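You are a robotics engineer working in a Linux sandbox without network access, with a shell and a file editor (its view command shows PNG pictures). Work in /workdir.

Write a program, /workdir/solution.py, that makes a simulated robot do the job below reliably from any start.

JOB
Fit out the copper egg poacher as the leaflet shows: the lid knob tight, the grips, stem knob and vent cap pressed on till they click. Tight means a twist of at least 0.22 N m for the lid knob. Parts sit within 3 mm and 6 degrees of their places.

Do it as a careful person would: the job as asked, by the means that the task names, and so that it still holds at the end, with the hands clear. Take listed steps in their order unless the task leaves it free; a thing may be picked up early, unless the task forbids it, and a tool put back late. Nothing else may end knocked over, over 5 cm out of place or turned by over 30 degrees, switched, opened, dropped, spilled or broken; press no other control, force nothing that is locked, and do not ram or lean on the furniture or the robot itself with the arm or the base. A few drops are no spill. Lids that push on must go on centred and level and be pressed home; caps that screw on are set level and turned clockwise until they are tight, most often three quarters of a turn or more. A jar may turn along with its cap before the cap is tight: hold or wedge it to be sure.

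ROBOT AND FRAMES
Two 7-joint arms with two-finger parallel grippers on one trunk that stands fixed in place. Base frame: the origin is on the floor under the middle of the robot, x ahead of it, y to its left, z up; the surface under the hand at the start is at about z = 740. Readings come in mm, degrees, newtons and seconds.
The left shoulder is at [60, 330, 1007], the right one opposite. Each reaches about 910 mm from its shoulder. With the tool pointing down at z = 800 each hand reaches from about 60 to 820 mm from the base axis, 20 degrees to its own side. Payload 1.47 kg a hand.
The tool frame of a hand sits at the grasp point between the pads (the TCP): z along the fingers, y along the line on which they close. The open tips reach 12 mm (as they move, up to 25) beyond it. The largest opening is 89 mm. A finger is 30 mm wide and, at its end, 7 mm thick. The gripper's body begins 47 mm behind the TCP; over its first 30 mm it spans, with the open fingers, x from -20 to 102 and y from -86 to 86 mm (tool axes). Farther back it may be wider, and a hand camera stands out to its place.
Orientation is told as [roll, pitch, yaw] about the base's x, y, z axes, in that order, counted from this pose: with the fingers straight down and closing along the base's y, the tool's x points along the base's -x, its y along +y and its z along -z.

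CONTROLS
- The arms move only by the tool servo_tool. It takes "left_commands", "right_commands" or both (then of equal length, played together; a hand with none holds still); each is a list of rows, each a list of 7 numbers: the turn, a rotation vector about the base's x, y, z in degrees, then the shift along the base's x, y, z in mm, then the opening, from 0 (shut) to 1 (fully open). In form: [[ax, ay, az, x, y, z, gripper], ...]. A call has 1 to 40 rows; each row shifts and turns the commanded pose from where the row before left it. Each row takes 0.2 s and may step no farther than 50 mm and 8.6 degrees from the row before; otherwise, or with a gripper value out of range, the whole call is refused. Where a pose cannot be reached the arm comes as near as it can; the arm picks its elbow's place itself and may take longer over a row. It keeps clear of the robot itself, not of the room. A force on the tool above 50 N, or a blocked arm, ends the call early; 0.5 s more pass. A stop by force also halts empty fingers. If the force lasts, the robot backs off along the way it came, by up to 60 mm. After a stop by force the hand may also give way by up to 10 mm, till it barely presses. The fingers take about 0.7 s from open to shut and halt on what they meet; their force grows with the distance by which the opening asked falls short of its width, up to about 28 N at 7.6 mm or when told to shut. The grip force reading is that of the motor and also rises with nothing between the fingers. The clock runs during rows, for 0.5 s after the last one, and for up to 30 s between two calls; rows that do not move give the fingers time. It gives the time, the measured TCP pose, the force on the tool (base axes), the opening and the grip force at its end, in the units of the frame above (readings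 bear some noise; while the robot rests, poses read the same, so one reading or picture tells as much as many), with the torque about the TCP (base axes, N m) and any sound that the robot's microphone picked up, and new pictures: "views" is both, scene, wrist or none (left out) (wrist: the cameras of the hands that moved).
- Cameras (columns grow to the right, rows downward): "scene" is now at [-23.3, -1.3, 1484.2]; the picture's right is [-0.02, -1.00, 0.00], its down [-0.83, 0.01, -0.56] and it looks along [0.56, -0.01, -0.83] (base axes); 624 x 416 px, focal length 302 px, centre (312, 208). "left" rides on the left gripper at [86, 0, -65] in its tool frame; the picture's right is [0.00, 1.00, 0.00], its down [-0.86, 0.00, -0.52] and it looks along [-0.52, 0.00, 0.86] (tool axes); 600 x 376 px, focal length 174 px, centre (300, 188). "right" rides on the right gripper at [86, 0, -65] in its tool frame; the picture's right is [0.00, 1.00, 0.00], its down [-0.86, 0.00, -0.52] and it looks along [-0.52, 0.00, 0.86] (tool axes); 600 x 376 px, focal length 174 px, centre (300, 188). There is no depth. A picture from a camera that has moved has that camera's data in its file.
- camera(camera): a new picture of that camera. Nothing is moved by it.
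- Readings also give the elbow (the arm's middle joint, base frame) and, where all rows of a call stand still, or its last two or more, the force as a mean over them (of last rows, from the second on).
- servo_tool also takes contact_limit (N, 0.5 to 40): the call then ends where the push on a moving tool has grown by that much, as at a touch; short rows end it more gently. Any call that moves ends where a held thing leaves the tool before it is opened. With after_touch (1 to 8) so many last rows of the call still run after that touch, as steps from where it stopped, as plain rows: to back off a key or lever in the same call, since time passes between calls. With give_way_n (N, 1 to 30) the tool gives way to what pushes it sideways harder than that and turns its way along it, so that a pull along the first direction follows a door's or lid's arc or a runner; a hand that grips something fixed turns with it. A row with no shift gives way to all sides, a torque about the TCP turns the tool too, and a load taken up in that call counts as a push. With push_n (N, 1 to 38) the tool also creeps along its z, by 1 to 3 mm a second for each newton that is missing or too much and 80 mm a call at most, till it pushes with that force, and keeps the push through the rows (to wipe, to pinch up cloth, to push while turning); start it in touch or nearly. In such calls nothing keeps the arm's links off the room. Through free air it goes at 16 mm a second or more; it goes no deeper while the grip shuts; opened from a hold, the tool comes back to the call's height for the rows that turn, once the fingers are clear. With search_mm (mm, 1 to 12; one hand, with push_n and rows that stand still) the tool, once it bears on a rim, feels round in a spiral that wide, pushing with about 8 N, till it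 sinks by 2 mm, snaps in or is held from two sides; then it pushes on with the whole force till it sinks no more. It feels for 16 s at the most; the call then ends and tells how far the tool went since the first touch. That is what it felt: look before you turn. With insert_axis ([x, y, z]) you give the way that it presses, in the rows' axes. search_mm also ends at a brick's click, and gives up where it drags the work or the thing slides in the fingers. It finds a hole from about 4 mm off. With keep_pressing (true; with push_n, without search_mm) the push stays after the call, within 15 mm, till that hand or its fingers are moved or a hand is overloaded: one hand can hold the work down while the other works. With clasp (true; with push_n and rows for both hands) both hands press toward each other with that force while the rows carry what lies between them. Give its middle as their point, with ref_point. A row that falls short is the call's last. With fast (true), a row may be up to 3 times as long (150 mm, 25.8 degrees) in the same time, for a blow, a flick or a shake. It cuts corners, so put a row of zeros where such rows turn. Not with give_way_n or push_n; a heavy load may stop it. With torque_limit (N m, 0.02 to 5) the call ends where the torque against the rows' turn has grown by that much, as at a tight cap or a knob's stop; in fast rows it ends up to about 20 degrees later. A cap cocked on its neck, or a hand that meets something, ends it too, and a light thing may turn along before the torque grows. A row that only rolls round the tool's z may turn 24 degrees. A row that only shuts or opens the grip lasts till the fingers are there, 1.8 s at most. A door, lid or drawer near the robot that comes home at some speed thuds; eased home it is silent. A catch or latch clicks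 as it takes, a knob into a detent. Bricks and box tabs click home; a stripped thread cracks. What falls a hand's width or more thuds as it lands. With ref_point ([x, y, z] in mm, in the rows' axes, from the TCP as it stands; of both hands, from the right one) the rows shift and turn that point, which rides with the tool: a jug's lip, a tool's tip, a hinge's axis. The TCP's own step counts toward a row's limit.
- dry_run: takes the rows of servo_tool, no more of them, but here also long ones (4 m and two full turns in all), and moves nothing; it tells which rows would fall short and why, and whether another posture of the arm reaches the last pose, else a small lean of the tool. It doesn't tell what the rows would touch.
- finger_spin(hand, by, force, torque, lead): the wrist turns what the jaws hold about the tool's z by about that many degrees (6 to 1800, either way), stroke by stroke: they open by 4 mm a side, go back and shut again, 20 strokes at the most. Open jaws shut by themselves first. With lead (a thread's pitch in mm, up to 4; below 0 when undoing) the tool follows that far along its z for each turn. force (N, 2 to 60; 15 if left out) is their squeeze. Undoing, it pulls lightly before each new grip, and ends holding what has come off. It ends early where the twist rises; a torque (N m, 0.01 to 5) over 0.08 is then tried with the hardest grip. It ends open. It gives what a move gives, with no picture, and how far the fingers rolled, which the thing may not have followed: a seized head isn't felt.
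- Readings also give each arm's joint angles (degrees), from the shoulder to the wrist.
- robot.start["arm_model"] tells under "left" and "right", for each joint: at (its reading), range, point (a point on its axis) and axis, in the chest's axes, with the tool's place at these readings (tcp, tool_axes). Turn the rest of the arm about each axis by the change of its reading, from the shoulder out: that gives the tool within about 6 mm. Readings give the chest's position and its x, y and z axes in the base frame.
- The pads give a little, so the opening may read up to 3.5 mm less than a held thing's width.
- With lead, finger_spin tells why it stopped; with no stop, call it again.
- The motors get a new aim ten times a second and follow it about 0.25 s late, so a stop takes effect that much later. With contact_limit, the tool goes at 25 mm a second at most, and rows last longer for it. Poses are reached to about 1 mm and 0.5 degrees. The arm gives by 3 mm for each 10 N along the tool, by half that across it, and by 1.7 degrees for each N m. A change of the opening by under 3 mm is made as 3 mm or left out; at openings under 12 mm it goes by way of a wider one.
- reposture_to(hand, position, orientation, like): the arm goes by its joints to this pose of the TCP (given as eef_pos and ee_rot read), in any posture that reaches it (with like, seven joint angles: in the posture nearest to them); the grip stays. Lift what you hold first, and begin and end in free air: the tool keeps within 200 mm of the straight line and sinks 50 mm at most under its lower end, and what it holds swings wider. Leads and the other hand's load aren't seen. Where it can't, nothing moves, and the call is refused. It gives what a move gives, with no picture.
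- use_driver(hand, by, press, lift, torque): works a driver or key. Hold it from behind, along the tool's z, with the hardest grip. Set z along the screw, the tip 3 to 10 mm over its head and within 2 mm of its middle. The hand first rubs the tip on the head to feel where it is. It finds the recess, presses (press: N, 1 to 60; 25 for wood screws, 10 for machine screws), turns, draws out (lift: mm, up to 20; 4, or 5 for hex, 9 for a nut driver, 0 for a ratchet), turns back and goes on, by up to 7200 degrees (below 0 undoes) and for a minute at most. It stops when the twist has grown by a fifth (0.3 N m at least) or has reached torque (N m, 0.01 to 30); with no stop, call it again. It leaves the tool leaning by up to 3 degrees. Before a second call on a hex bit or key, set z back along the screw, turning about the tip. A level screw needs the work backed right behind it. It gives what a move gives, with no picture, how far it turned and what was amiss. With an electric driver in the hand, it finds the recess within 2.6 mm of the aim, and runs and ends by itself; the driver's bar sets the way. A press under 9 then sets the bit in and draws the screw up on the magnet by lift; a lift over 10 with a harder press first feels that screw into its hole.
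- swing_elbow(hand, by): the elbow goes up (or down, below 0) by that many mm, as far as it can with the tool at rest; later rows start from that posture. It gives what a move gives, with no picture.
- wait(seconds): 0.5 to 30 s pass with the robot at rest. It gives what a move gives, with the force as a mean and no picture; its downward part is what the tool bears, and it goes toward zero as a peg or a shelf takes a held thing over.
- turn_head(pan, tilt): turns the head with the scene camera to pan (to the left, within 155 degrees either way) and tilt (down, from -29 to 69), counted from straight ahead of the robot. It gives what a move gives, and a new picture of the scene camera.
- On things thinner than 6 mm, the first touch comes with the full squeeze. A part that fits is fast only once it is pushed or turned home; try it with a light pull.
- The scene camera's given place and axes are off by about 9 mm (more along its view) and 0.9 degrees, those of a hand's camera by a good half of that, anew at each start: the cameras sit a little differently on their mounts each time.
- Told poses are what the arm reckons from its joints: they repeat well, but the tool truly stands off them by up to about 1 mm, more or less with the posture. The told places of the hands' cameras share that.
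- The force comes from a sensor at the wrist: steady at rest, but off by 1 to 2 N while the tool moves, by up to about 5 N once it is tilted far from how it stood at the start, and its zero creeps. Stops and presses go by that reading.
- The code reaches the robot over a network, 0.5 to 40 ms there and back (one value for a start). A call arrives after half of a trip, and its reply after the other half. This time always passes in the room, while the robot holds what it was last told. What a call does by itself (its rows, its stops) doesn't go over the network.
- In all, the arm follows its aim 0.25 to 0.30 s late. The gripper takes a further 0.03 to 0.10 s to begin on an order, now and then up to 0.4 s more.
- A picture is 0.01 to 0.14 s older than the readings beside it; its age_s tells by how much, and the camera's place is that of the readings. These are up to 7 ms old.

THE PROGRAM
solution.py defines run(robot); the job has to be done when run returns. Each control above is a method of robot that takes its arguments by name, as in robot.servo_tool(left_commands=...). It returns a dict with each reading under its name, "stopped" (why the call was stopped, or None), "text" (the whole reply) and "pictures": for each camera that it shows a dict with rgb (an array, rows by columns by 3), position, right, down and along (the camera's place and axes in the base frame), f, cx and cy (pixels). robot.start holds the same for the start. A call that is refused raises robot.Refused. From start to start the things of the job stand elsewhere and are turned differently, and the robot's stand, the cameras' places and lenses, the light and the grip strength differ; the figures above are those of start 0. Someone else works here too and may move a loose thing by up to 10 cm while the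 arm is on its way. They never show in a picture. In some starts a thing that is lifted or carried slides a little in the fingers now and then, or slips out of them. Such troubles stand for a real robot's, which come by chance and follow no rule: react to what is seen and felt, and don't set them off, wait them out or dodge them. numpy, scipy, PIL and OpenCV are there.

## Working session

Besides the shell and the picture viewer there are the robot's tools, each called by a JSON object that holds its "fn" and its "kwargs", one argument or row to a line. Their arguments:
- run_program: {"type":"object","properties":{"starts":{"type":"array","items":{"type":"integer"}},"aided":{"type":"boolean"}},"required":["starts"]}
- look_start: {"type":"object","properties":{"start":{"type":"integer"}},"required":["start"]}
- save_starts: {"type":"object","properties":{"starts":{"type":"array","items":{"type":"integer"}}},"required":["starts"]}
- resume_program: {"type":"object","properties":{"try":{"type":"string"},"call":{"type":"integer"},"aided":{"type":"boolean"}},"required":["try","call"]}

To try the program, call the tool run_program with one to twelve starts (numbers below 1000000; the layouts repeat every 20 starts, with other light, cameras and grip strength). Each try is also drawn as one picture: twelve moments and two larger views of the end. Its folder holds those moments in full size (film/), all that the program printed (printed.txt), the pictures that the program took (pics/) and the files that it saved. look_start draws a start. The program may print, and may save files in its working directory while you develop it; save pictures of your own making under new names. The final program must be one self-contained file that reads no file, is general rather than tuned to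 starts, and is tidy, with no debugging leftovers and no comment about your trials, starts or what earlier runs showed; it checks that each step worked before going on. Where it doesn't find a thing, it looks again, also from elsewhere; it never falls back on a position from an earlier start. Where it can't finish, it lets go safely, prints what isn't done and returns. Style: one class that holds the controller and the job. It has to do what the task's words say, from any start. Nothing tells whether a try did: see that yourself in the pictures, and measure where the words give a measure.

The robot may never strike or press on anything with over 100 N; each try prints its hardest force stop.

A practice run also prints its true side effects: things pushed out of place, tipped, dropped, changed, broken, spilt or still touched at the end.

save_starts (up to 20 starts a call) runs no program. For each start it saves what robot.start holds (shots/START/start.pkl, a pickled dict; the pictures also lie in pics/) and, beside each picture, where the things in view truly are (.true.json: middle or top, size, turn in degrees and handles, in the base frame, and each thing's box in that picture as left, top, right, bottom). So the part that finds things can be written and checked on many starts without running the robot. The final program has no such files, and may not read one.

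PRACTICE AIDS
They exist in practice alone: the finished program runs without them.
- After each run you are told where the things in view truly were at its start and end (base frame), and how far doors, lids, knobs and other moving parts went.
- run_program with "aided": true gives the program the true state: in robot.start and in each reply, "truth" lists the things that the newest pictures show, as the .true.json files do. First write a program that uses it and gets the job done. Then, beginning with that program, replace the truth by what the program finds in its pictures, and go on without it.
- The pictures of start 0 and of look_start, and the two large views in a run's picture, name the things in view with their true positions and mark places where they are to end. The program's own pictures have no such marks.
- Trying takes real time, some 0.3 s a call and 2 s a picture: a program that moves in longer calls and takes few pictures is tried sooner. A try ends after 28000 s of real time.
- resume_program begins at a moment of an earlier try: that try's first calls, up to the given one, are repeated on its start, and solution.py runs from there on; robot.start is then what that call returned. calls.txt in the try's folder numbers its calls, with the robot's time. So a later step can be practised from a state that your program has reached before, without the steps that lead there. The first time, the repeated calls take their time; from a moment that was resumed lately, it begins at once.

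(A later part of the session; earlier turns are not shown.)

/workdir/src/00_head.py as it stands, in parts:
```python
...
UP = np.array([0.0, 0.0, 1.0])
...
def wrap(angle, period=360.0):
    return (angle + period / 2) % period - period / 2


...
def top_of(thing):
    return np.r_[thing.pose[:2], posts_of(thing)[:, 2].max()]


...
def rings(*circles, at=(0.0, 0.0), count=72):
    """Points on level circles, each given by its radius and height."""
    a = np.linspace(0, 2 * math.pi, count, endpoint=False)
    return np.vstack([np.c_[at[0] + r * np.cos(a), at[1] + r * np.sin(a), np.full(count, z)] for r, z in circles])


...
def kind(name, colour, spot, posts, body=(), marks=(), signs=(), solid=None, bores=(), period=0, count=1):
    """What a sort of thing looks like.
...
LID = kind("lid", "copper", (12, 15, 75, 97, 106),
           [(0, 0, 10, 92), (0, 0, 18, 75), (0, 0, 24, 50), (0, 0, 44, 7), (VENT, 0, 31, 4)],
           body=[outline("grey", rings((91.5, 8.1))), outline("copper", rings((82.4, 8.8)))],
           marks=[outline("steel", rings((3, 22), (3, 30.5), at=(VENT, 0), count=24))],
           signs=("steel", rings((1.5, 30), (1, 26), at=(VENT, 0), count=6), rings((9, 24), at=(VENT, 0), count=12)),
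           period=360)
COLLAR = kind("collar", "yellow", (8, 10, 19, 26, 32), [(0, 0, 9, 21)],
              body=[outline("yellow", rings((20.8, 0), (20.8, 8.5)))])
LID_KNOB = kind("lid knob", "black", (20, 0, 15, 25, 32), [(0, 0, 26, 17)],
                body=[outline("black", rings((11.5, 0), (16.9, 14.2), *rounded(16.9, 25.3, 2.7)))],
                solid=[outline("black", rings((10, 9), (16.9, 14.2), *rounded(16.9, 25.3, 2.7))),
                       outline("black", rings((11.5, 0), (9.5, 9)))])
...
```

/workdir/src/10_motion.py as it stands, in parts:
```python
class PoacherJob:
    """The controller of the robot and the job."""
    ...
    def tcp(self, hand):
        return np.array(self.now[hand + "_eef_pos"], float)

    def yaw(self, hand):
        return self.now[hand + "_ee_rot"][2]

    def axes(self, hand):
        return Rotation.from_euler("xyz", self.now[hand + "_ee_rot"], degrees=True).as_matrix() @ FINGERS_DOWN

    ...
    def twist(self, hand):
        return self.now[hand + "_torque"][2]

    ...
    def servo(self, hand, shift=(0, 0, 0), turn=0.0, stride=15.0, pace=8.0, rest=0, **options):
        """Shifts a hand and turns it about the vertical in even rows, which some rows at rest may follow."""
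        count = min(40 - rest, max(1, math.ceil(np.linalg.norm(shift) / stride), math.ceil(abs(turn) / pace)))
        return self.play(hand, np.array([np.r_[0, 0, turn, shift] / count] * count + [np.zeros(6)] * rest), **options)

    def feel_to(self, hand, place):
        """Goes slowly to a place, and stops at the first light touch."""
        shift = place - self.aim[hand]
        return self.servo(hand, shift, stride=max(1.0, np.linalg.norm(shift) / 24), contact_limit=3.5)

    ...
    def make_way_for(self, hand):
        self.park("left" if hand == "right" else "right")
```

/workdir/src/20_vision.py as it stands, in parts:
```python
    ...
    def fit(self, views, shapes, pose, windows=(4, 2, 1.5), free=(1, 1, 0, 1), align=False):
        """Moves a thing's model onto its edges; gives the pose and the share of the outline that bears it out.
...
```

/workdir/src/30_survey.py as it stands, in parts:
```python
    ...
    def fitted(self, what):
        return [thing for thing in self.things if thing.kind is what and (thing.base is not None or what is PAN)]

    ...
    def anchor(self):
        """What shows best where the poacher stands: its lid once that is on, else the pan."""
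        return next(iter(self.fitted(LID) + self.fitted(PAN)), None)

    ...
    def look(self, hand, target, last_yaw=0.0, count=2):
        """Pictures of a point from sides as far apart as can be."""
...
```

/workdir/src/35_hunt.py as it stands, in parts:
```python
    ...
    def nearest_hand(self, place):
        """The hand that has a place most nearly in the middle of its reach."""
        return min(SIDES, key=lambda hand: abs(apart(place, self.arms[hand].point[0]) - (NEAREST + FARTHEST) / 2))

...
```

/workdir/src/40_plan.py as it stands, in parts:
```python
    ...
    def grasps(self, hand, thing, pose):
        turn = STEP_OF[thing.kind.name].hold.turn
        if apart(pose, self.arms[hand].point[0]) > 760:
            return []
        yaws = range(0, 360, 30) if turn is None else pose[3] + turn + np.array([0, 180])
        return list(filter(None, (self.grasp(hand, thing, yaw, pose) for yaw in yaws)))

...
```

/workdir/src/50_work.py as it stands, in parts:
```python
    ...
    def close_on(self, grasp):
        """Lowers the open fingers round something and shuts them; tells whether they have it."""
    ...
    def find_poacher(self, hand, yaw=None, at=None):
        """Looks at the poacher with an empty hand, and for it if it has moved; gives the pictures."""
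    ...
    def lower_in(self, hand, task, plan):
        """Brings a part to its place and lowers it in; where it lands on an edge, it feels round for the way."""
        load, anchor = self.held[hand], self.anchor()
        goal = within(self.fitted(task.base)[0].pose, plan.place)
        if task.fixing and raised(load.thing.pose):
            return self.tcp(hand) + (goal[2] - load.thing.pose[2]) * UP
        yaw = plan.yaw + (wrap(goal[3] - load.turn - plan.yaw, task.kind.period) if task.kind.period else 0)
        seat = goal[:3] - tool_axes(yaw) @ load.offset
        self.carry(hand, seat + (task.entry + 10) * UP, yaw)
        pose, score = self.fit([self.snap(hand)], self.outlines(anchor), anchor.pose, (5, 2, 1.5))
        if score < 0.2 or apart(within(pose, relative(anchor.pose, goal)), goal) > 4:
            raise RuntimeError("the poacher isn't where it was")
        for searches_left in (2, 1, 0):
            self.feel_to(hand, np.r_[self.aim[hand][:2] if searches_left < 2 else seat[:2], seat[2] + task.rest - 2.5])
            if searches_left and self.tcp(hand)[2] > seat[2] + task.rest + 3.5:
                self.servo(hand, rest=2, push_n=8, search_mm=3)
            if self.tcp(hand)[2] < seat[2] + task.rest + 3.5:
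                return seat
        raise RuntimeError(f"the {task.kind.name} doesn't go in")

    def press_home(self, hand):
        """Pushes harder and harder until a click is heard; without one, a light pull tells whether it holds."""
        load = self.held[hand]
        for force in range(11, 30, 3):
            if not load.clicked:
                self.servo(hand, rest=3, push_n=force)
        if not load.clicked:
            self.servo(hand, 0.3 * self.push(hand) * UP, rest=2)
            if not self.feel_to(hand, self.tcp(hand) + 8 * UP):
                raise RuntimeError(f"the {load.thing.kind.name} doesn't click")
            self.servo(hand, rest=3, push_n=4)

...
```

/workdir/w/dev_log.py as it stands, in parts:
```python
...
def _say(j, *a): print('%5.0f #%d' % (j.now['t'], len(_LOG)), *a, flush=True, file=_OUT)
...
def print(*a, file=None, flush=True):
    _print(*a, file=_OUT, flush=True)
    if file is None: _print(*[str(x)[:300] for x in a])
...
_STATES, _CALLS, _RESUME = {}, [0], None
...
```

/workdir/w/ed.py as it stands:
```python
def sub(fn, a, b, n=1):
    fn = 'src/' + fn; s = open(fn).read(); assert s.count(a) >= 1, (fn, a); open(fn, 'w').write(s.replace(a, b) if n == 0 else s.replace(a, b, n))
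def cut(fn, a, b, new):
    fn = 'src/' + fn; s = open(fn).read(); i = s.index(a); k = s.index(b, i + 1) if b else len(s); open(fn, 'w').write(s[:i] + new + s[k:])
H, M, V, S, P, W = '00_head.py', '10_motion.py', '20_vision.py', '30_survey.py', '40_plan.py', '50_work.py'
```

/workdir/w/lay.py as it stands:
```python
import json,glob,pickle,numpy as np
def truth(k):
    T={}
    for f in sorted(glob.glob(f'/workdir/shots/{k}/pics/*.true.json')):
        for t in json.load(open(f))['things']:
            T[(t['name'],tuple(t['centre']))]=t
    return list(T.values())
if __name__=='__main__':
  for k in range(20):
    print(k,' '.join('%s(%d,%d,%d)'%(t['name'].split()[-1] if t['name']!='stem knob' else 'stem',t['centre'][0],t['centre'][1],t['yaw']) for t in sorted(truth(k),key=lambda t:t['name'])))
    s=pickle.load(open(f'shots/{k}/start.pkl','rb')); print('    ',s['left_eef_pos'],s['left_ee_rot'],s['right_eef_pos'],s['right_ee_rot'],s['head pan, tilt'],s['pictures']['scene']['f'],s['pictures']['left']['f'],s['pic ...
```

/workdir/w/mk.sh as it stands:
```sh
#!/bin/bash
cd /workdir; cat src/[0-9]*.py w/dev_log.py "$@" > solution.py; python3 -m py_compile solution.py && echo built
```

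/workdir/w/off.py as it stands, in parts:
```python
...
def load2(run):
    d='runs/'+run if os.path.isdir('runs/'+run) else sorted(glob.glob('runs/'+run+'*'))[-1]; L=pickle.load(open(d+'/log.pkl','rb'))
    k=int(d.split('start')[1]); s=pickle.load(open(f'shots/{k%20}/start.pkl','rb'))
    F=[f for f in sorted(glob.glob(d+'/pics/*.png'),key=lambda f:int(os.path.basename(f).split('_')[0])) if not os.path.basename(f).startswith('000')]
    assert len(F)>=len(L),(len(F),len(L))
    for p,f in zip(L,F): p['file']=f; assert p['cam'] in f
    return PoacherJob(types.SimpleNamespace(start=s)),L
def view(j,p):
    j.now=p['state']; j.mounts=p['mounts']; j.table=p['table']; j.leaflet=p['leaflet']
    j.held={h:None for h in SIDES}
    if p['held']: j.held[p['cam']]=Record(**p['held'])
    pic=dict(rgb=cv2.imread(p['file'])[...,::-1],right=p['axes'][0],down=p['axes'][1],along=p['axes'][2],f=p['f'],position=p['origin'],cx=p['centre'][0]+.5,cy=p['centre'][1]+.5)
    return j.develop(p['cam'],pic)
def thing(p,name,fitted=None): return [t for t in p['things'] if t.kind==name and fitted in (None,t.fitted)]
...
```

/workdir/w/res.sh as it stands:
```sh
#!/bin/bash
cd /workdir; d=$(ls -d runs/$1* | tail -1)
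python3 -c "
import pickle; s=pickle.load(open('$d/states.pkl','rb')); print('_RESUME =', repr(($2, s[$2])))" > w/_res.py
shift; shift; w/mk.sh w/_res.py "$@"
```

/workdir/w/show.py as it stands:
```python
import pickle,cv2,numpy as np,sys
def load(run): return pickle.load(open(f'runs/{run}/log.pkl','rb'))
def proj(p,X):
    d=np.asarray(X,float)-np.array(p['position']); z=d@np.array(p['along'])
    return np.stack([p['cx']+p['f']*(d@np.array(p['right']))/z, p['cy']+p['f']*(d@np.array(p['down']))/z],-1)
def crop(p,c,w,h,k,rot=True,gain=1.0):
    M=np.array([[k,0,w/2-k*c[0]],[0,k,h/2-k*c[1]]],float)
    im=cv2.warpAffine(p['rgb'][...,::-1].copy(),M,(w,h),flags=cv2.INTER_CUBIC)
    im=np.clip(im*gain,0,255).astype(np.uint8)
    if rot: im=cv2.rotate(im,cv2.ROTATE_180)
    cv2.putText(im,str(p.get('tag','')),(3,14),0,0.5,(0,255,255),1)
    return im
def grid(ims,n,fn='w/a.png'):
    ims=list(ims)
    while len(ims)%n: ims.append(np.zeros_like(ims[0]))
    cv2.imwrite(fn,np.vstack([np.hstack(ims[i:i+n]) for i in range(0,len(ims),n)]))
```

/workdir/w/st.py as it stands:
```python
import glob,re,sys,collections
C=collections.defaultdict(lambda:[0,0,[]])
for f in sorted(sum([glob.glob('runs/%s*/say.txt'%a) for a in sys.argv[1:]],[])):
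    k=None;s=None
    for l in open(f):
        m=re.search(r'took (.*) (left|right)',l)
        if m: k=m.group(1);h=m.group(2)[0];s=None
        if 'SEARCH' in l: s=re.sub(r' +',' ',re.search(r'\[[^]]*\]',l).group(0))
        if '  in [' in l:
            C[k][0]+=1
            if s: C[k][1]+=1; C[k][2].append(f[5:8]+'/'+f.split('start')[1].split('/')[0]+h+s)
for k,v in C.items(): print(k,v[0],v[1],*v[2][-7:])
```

```bash
cd /workdir; python3 w/st.py 049; python3 w/st.py 051; for d in runs/051*; do grep -E 'took|SEARCH \[| in \[' $d/say.txt | grep -B1 -A1 SEARCH | grep -vE '^--' | sed -E 's/ +/ /g; s/stopped in.*//' | cut -d' ' -f4- | cut -c1-90 | paste -sd' ' | sed 's/took/\ntook/g' | grep . ; done
```

```text
side grip 20 11 049/125r[-1.7 -0.6 -5.6] 049/125r[ 0.2 0.3 -6.1] 049/126r[ 1.6 2.9 -5.8] 049/126r[ 0.9 1.4 -5.2] 049/127l[ 0.6 -0.4 -6.8] 049/127r[ 1. -2.8 -5.3] 049/130r[ 1.7 -2.4 -5.8]
rack 10 0
stem knob 10 4 049/125l[ 0.6 0.1 -7.1] 049/126l[ 0.3 1.1 -6.2] 049/127r[-0.2 0.1 -6.5] 049/129l[-0.6 0.1 -6.7]
egg cup 40 0
lid 11 0
collar 10 0
lid knob 10 1 049/129r[ 0.3 0.3 -5.9]
vent cap 10 0
side grip 16 3 051/131r[ 0.7 0.2 -6.2] 051/139l[ 1.4 0.2 -6. ] 051/139r[ 1.1 2.3 -5.7]
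rack 8 0
stem knob 8 3 051/132l[ 0.2 0.5 -5.6] 051/137l[-1.4 2. -5.7] 051/139l[ 1.2 1.6 -6.5]
egg cup 32 0
lid 8 0
collar 8 5 051/132r[ 2. -1.6 -7.4] 051/135r[-1.6 1.1 -8.9] 051/136l[ 2.2 -1.7 -7.2] 051/137r[ 0.1 -1. -6.5] 051/139r[ 1. 2.6 -8.2]
lid knob 8 1 051/132l[ 1.6 1.3 -5.1]
vent cap 8 2 051/136r[-1.8 0.3 -6.5] 051/137r[ 0.4 0.5 -6.9]
took side grip right [ 529.59 -159.26 740. 0.95] yaw 181 lean 0 0 off [-0. -0. 24.3] w 55. SEARCH [ 0.7 0.2 -6.2] [-2.5 1.7 7. ] None [] in [1.12 0.21 0.9 ] F [-2.5 1.7 7. ] j3 17
took stem knob left [393.94 393.56 740. 0. ] yaw 210 lean 0 0 off [-0.79 0. 27.1 ] w 19.6 SEARCH [ 0.2 0.5 -5.6] [-0.8 0.1 1.6]  in [0.39 0.34 1.2 ] F [-0.8 0.1 1.6] j3 21 
took collar right [ 404.86 -458.19 740. -1.51] yaw 150 lean 0 0 off [-0.25 0. 24.7 ] w 41. SEARCH [ 2. -1.6 -7.4] [0.6 3.3 6.7] None [] in [ 1.96 -1.79 -0.3 ] F [0.6 3.3 6.7] j3 27 
took lid knob left [299.69 -51.92 740. 4.73] yaw 120 lean 0 0 off [-0.51 0. 33.7 ] w 33.2 SEARCH [ 1.6 1.3 -5.1] [-5.7 1.7 9.9] None [] in [1.99 1.13 3.5 ] F [-5.7 1.7 9.9] j3 -6
took collar right [ 285.96 -172.3 740. -3.29] yaw 0 lean 0 0 off [ 0.14 -0. 26.3 ] w 42.0 SEARCH [-1.6 1.1 -8.9] [ 0.5 -4.2 8.7] None [] in [-1.23 1.61 -2.4 ] F [ 0.5 -4.2 8.7] j3 -2
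took collar left [255.21 41.03 740. -27.9 ] yaw 90 lean 0 0 off [ 0.07 -0. 24.7 ] w 42.0 SEARCH [ 2.2 -1.7 -7.2] [1.5 3.8 6.5] None [] in [ 2.2 -1.58 -0.3 ] F [1.5 3.8 6.5] j3 -10 
took vent cap right [ 280.2 -184.44 740. -3.16] yaw 150 lean 0 0 off [-0.09 0. 26.9 ] w 14 SEARCH [-1.8 0.3 -6.5] [-0.7 0.4 0.4]  in [-1.65 0.55 -0.5 ] F [-0.7 0.4 0.4] j3 8
took side grip left [350.61 -55.55 740. 12.23] yaw 12 lean 0 0 off [-0.43 -0. 24.4 ] w 56. SEARCH [-1.9 -1.9 -0.1] [ 1.1 -0.6 7.7] None [] SEARCH [ 2.9 1.4 -0.6] [-4.8 -0.7 10.3] None [] 
took side grip left [335.09 -98.42 740. 13.07] yaw 13 lean 0 0 off [ 0.31 0. 24.5 ] w 56.0 
took stem knob left [474.39 550.16 740. 0. ] yaw 210 lean 0 0 off [ 0.06 0. 27. ] w 19.8 SEARCH [-1.4 2. -5.7] [ 1.5 -0.8 0. ]  in [-1.32 2.01 0.2 ] F [ 1.5 -0.8 0. ] j3 24 
took collar right [ 384.66 -197.87 740. 20.25] yaw 90 lean 0 0 off [ 0.07 -0. 24.5 ] w 41. SEARCH [ 0.1 -1. -6.5] [ 0.1 -0.4 0.4]  in [-0.57 -0.38 0. ] F [ 0.1 -0.4 0.4] j3 7 
took vent cap right [ 308.02 -209.53 740. -6.09] yaw 270 lean 0 0 off [-0.23 -0. 26.6 ] w  SEARCH [ 0.4 0.5 -6.9] [ 0. -0.7 1. ]  in [ 0.52 0.83 -0.7 ] F [ 0. -0.7 1. ] j3 3
took side grip left [ 536.11 -100.79 740. 155.47] yaw 155 lean 0 0 off [ 0.22 0. 24.5 ] w  SEARCH [ 1.4 0.2 -6. ] [-3.7 1.3 9.7] None [] in [1.5 0.54 1.3 ] F [-3.7 1.3 9.7] j3 3 
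took side grip right [563.96 20.77 740. 137.34] yaw 317 lean 0 0 off [ 0.36 0. 24.6 ] w 56 SEARCH [ 1.1 2.3 -5.7] [-3.1 0.7 6. ] None [] in [0.99 2.29 0.9 ] F [-3.1 0.7 6. ] j3 1 
took stem knob left [422.6 297.56 740. 5.08] yaw 180 lean 0 0 off [-0.1 0. 26.6] w 19.6 SEARCH [ 1.2 1.6 -6.5] [-0.1 0. -0.7]  in [ 1.45 1.73 -0.5 ] F [-0.1 0. -0.7] j3 12 
took collar right [ 242.22 -105.27 740. 19.08] yaw 240 lean 0 0 off [-0.41 0. 26. ] w 40.9 SEARCH [ 1. 2.6 -8.2] [-4. -2.1 7.9] None [] in [ 1.06 2.68 -0.6 ] F [-4. -2.1 7.9] j3 0
```

```bash
cd /workdir; export OMP_NUM_THREADS=1 OPENBLAS_NUM_THREADS=1; cat > w/g6.py <<'EOF'
exec(open('w/off.py').read())
import re
for d in sorted(glob.glob('runs/049*')+glob.glob('runs/051*')):
    S=open(d+'/say.txt').read().splitlines()
    j,L=load2(os.path.basename(d))
    for k,l in enumerate(S):
        if 'took collar' not in l: continue
        n=int(re.search(r'#(\d+)',l)[1]); p=L[n]; hand=p['cam']
        if not p['held']: continue
        ns='SEARCH' in S[k+1]+S[k+2]
        lid=thing(p,'lid')[0].pose; col=thing(p,'collar')[0].pose
        tl=[x for x in p['truth'] if x['name']=='copper lid'][0]['centre']; tc=[x for x in L[n-1]['truth'] if 'collar' in x['name']][0]['centre']
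        vs=[view(j,L[i]) for i in (n-2,n-1)]; o=vs[0].origin.copy()
        a,s=j.fit(vs,COLLAR.body,col,(3,2,1.5),(1,1,0,0),align=True); sh=(vs[0].origin-o)@vs[0].axes.T
        vs=[view(j,L[i]) for i in (n-4,n-3)]; o=vs[0].origin.copy()
        b,s=j.fit(vs,LID.body[1:]+LID.marks,lid,(3,2,1.5),align=True); sh2=(vs[0].origin-o)@vs[0].axes.T
        yy=wrap(L[n-4]['state'][hand+'_ee_rot'][2]-L[n-3]['state'][hand+'_ee_rot'][2])
        print(d[5:],hand[0],'S' if ns else ' ','lid',(lid[:2]-tl[:2]).round(1),'col',(col[:2]-tc[:2]).round(1),'refit',(b-lid)[:2].round(1),'al',sh.round(1),sh2.round(1),'%.0f'%yy,'w %.1f'%p['held']['width'])
EOF
python3 w/g6.py 2>&1 | grep -v Warn
```

```text
049_start120 r   lid [-1.  -0.7] col [-0.4  0.1] refit [-0. -0.] al [ 0.1  0.3 -0. ] [-0.1  0.2 -0.2] -180 w 40.8
049_start121 r   lid [-0.  -0.8] col [-0.6 -0.4] refit [ 0. -0.] al [ 0.   0.1 -0. ] [-0.   0.   0.1] -150 w 41.4
049_start122 r   lid [-0.3 -0.3] col [-0.4  0.3] refit [-0.  0.] al [-0.1 -0.4 -0. ] [ 0.1 -0.4  0.8] 180 w 41.5
049_start124 r   lid [-0.2  0.3] col [ 0.6 -0.1] refit [ 0. -0.] al [-0.2 -0.3  0.1] [-0.1 -0.4  0.8] 150 w 42.0
049_start125 l   lid [ 0.3 -0.6] col [ 0.2 -0.3] refit [0. 0.] al [ 0.2 -0.   0.1] [ 0.1  0.2 -0.8] -150 w 40.7
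049_start126 r   lid [ 0.4 -0.2] col [0.4 0.3] refit [-0.  0.] al [-0.2  0.1 -0.3] [-0.3 -0.2 -0.1] -180 w 41.5
049_start127 r   lid [-0.3 -0.3] col [-0.8  0.7] refit [ 0. -0.] al [-0.  -0.4 -0.1] [-0.1 -0.3  0.2] 150 w 41.6
049_start128 l   lid [ 0.1 -1.1] col [ 0.6 -0.9] refit [0. 0.] al [-0.   0.2  0.2] [-0.1 -0.   0.7] -180 w 40.8
049_start129 r   lid [-0.1  0.1] col [-0.  -0.1] refit [-0.  0.] al [0.  0.6 0.1] [-0.2  0.1  1.5] -180 w 42.0
049_start130 r   lid [0.1 0.2] col [ 0.1 -0.3] refit [0. 0.] al [-0.  0.  0.] [-0.1 -0.   0.1] -180 w 42.1
051_start131 r   lid [-0.3  0.6] col [-0.5  0.8] refit [-0. -0.] al [-0.2  0.2  0.1] [0.1 0.3 0.2] -180 w 40.7
051_start132 r S lid [-0.2  0.4] col [-0.1  0.8] refit [-0.  0.] al [ 0.2  0.1 -0.1] [-0.1  0.3  0.4] 180 w 41.6
051_start134 l   lid [0.8 0.1] col [ 0.6 -0.2] refit [0. 0.] al [-0.2  0.5 -0.1] [0.  0.3 0.6] -180 w 41.1
051_start135 r S lid [-0.  -0.6] col [-0.  -0.3] refit [0. 0.] al [-0.   0.3  0.1] [ 0.1 -0.1  1.1] -180 w 42.0
051_start136 l S lid [ 0.8 -1. ] col [0.2 0. ] refit [-0.  0.] al [-0.2 -0.1  0. ] [-0.1 -0.2  0.8] 180 w 42.0
051_start137 r S lid [0.1 0.2] col [-0.3  1.1] refit [-0.  0.] al [ 0.  -0.1  0.1] [0.1 0.1 0.4] -180 w 41.6
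051_start138 r   lid [-0.1 -0.5] col [-0.1  0.3] refit [-0. -0.] al [-0.2  0.   0. ] [-0.2  0.2  0.2] 180 w 40.8
051_start139 r S lid [0.9 1.1] col [0.2 0.7] refit [-0.  0.] al [ 0.   0.5 -0.3] [ 0.1 -0.2  0.8] -150 w 40.9
```

```bash
cd /workdir; cat > w/e.py <<'EOF'
exec(open('w/ed.py').read())
cut(W,'        for searches_left in (2, 1, 0):','    def press_home','''        self.slip_in(hand, seat + task.rest * UP)
        return seat

    def slip_in(self, hand, home):
        """Lowers a part until it rests; where it lands on an edge, it tries close by, and then feels round."""
        def is_in():
            return self.tcp(hand)[2] < home[2] + 3.5

        for offset in np.vstack([np.zeros(3), rings((1.1, 0), count=6), np.zeros(3)]):
            if self.now["stopped"]:
                self.servo(hand, (home + offset - self.aim[hand]) * [1, 1, 0] + 4 * UP)
            self.feel_to(hand, home + offset - 2.5 * UP)
            if is_in():
                return
        for _ in range(2):
            self.servo(hand, rest=2, push_n=8, search_mm=3)
            if not is_in():
                self.feel_to(hand, np.r_[self.aim[hand][:2], home[2] - 2.5])
            if is_in():
                return
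        raise RuntimeError(f"the {self.held[hand].thing.kind.name} doesn't go in")

''')
sub(W,'''"""Brings a part to its place and lowers it in; where it lands on an edge, it feels round for the way."""''','''"""Brings a part over its place, sees that the poacher is still there, and lowers the part in."""''')
EOF
python3 w/e.py
cat >> w/dev_log.py <<'EOF'
_si = PoacherJob.slip_in
def _si2(j, h, home):
    c = _CALLS[0]
    try: _si(j, h, home)
    finally:
        if _CALLS[0] - c > 1: _say(j, '    PECKS', (_CALLS[0] - c + 1) // 2, j.held[h] and j.held[h].thing.kind.name, j.tcp(h) - home)
PoacherJob.slip_in = _si2
EOF
cat > w/dev_k.py <<'EOF'

_fin3 = PoacherJob.finish
def _yaws(j, hand):
    j.look(hand, top_of(j.fitted(LID_KNOB)[0]), j.yaw(hand), 2)
    T = {t['name']: t for t in j.last_truth}
    print('knob', T['lid knob']['yaw'], 'lid', T['copper lid']['yaw'], 'pan', T['copper pan']['yaw'], 'rel', wrap(T['lid knob']['yaw'] - T['copper lid']['yaw']), T['lid knob']['foot_top_z'])
def _probe(j, hand, sign, limit, steps):
    knob = j.fitted(LID_KNOB)[0]; j.find_poacher(hand)
    g = min(j.grasps(hand, knob, knob.pose), key=lambda g: g.cost)
    assert j.close_on(g)
    j.servo(hand, rest=3, push_n=28, keep_pressing=True); y0, t0, out = j.yaw(hand), j.twist(hand), []
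    for _ in range(steps):
        j.servo(hand, turn=sign * 1.5, rest=1, push_n=28, keep_pressing=True); out.append('%.1f:%.2f' % (wrap(j.yaw(hand) - y0), j.twist(hand)))
        if abs(j.twist(hand)) > limit: break
    print('t0', t0, *out)
    j.opening[hand] = 50; j.servo(hand, 7 * UP, rest=3); j.servo(hand, 45 * UP); _yaws(j, hand)
def _fin4(j):
    hand = j.nearest_hand(j.anchor().pose); j.make_way_for(hand); _yaws(j, hand)
    _probe(j, hand, -1, 0.22, 12); _probe(j, hand, 1, 9, 14); _probe(j, hand, -1, 0.6, 36)
    _fin3(j)
PoacherJob.finish = _fin4
EOF
w/res.sh 051_start139 397 w/dev_k.py
```

```text
built
```

{"fn": "resume_program", "kwargs": {
  "try": "051_start139",
  "call": 397,
  "aided": true
}}

```text
start 139: the program ran to its end; ended at 1088 s after 110 calls; force stops 0; side effects: none; picture: runs/052_start139/film.png
truly, at the start (base frame, mm): copper pan middle [415.0, 80.0, 773.0], turned -90.0 degrees; cup rack middle [601.0, 448.0, 752.0], turned 74.0 degrees; egg cup middle [248.0, 276.0, 761.0], turned -32.0 degrees; egg cup middle [370.0, 586.0, 761.0], turned -31.0 degrees; egg cup middle [554.0, 261.0, 761.0], turned -51.0 degrees; egg cup middle [340.0, 279.0, 761.0], turned 85.0 degrees; copper lid middle [433.0, -282.0, 762.0], turned 144.0 degrees; brass knob collar middle [242.0, -106.0, 744.0], turned 47.0 degrees; side grip middle [564.0, 20.0, 747.0], turned 137.0 degrees; side grip middle [537.0, -101.0, 747.0], turned 155.0 degrees; stem knob middle [424.0, 298.0, 747.0], turned -76.0 degrees; lid knob middle [448.0, -104.0, 753.0], turned -126.0 degrees; vent cap middle [315.0, -96.0, 747.0], turned 165.0 degrees; leaflet middle [724.0, 22.0, 873.0], turned -91.0 degrees
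truly, at the end (base frame, mm): copper pan middle [415.0, 82.0, 773.0], turned -92.0 degrees; copper lid middle [417.0, 82.0, 822.0], turned -93.0 degrees; brass knob collar middle [417.0, 82.0, 828.0], turned 40.0 degrees; side grip middle [412.0, -30.0, 802.0], turned 87.0 degrees; side grip middle [419.0, 194.0, 802.0], turned 90.0 degrees; lid knob middle [417.0, 82.0, 846.0], turned -144.0 degrees; vent cap middle [415.0, 40.0, 831.0], turned -167.0 degrees; stitched buffing mop middle [380.0, -690.0, 1111.0], turned -150.0 degrees; stitched buffing mop middle [580.0, -690.0, 1111.0], turned 170.0 degrees
knob -144.0 lid -92.0 pan -92.0 rel -52.0 [833.0, 859.0]
t0 -0.1 -1.2:-0.06 -2.7:0.01 -3.6:0.25
knob -144.0 lid -92.0 pan -92.0 rel -52.0 [833.0, 859.0]
t0 -0.09 1.2:-0.08 2.8:-0.13 3.7:-0.53 5.0:-0.52 6.5:-0.52 8.1:-0.47 9.7:-0.48 11.4:-0.41 12.6:-0.41 14.5:-0.37 15.8:-0.35 17.1:-0.43 18.7:-0.51 20.1:-0.53
knob -143.0 lid -91.0 pan -92.0 rel -52.0 [833.0, 859.0]
t0 -0.09 -1.2:0.00 -2.8:0.03 -4.0:0.28 -5.1:0.49 -6.4:0.51 -7.8:0.50 -9.7:0.48 -11.2:0.48 -12.6:0.48 -14.1:0.47 -15.8:0.51 -17.3:0.46 -18.8:0.47 -20.4:0.43 -21.7:0.42 -23.4:0.41 -24.7:0.50 -26.3:0.48 -27.8:0.50 -29.0:0.62
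knob -144.0 lid -93.0 pan -92.0 rel -51.0 [833.0, 859.0]
END lid-pan [ 2.  0. 49.] yaw -1 cap z 831 r 42
the poacher is fitted out
cpu 8
```

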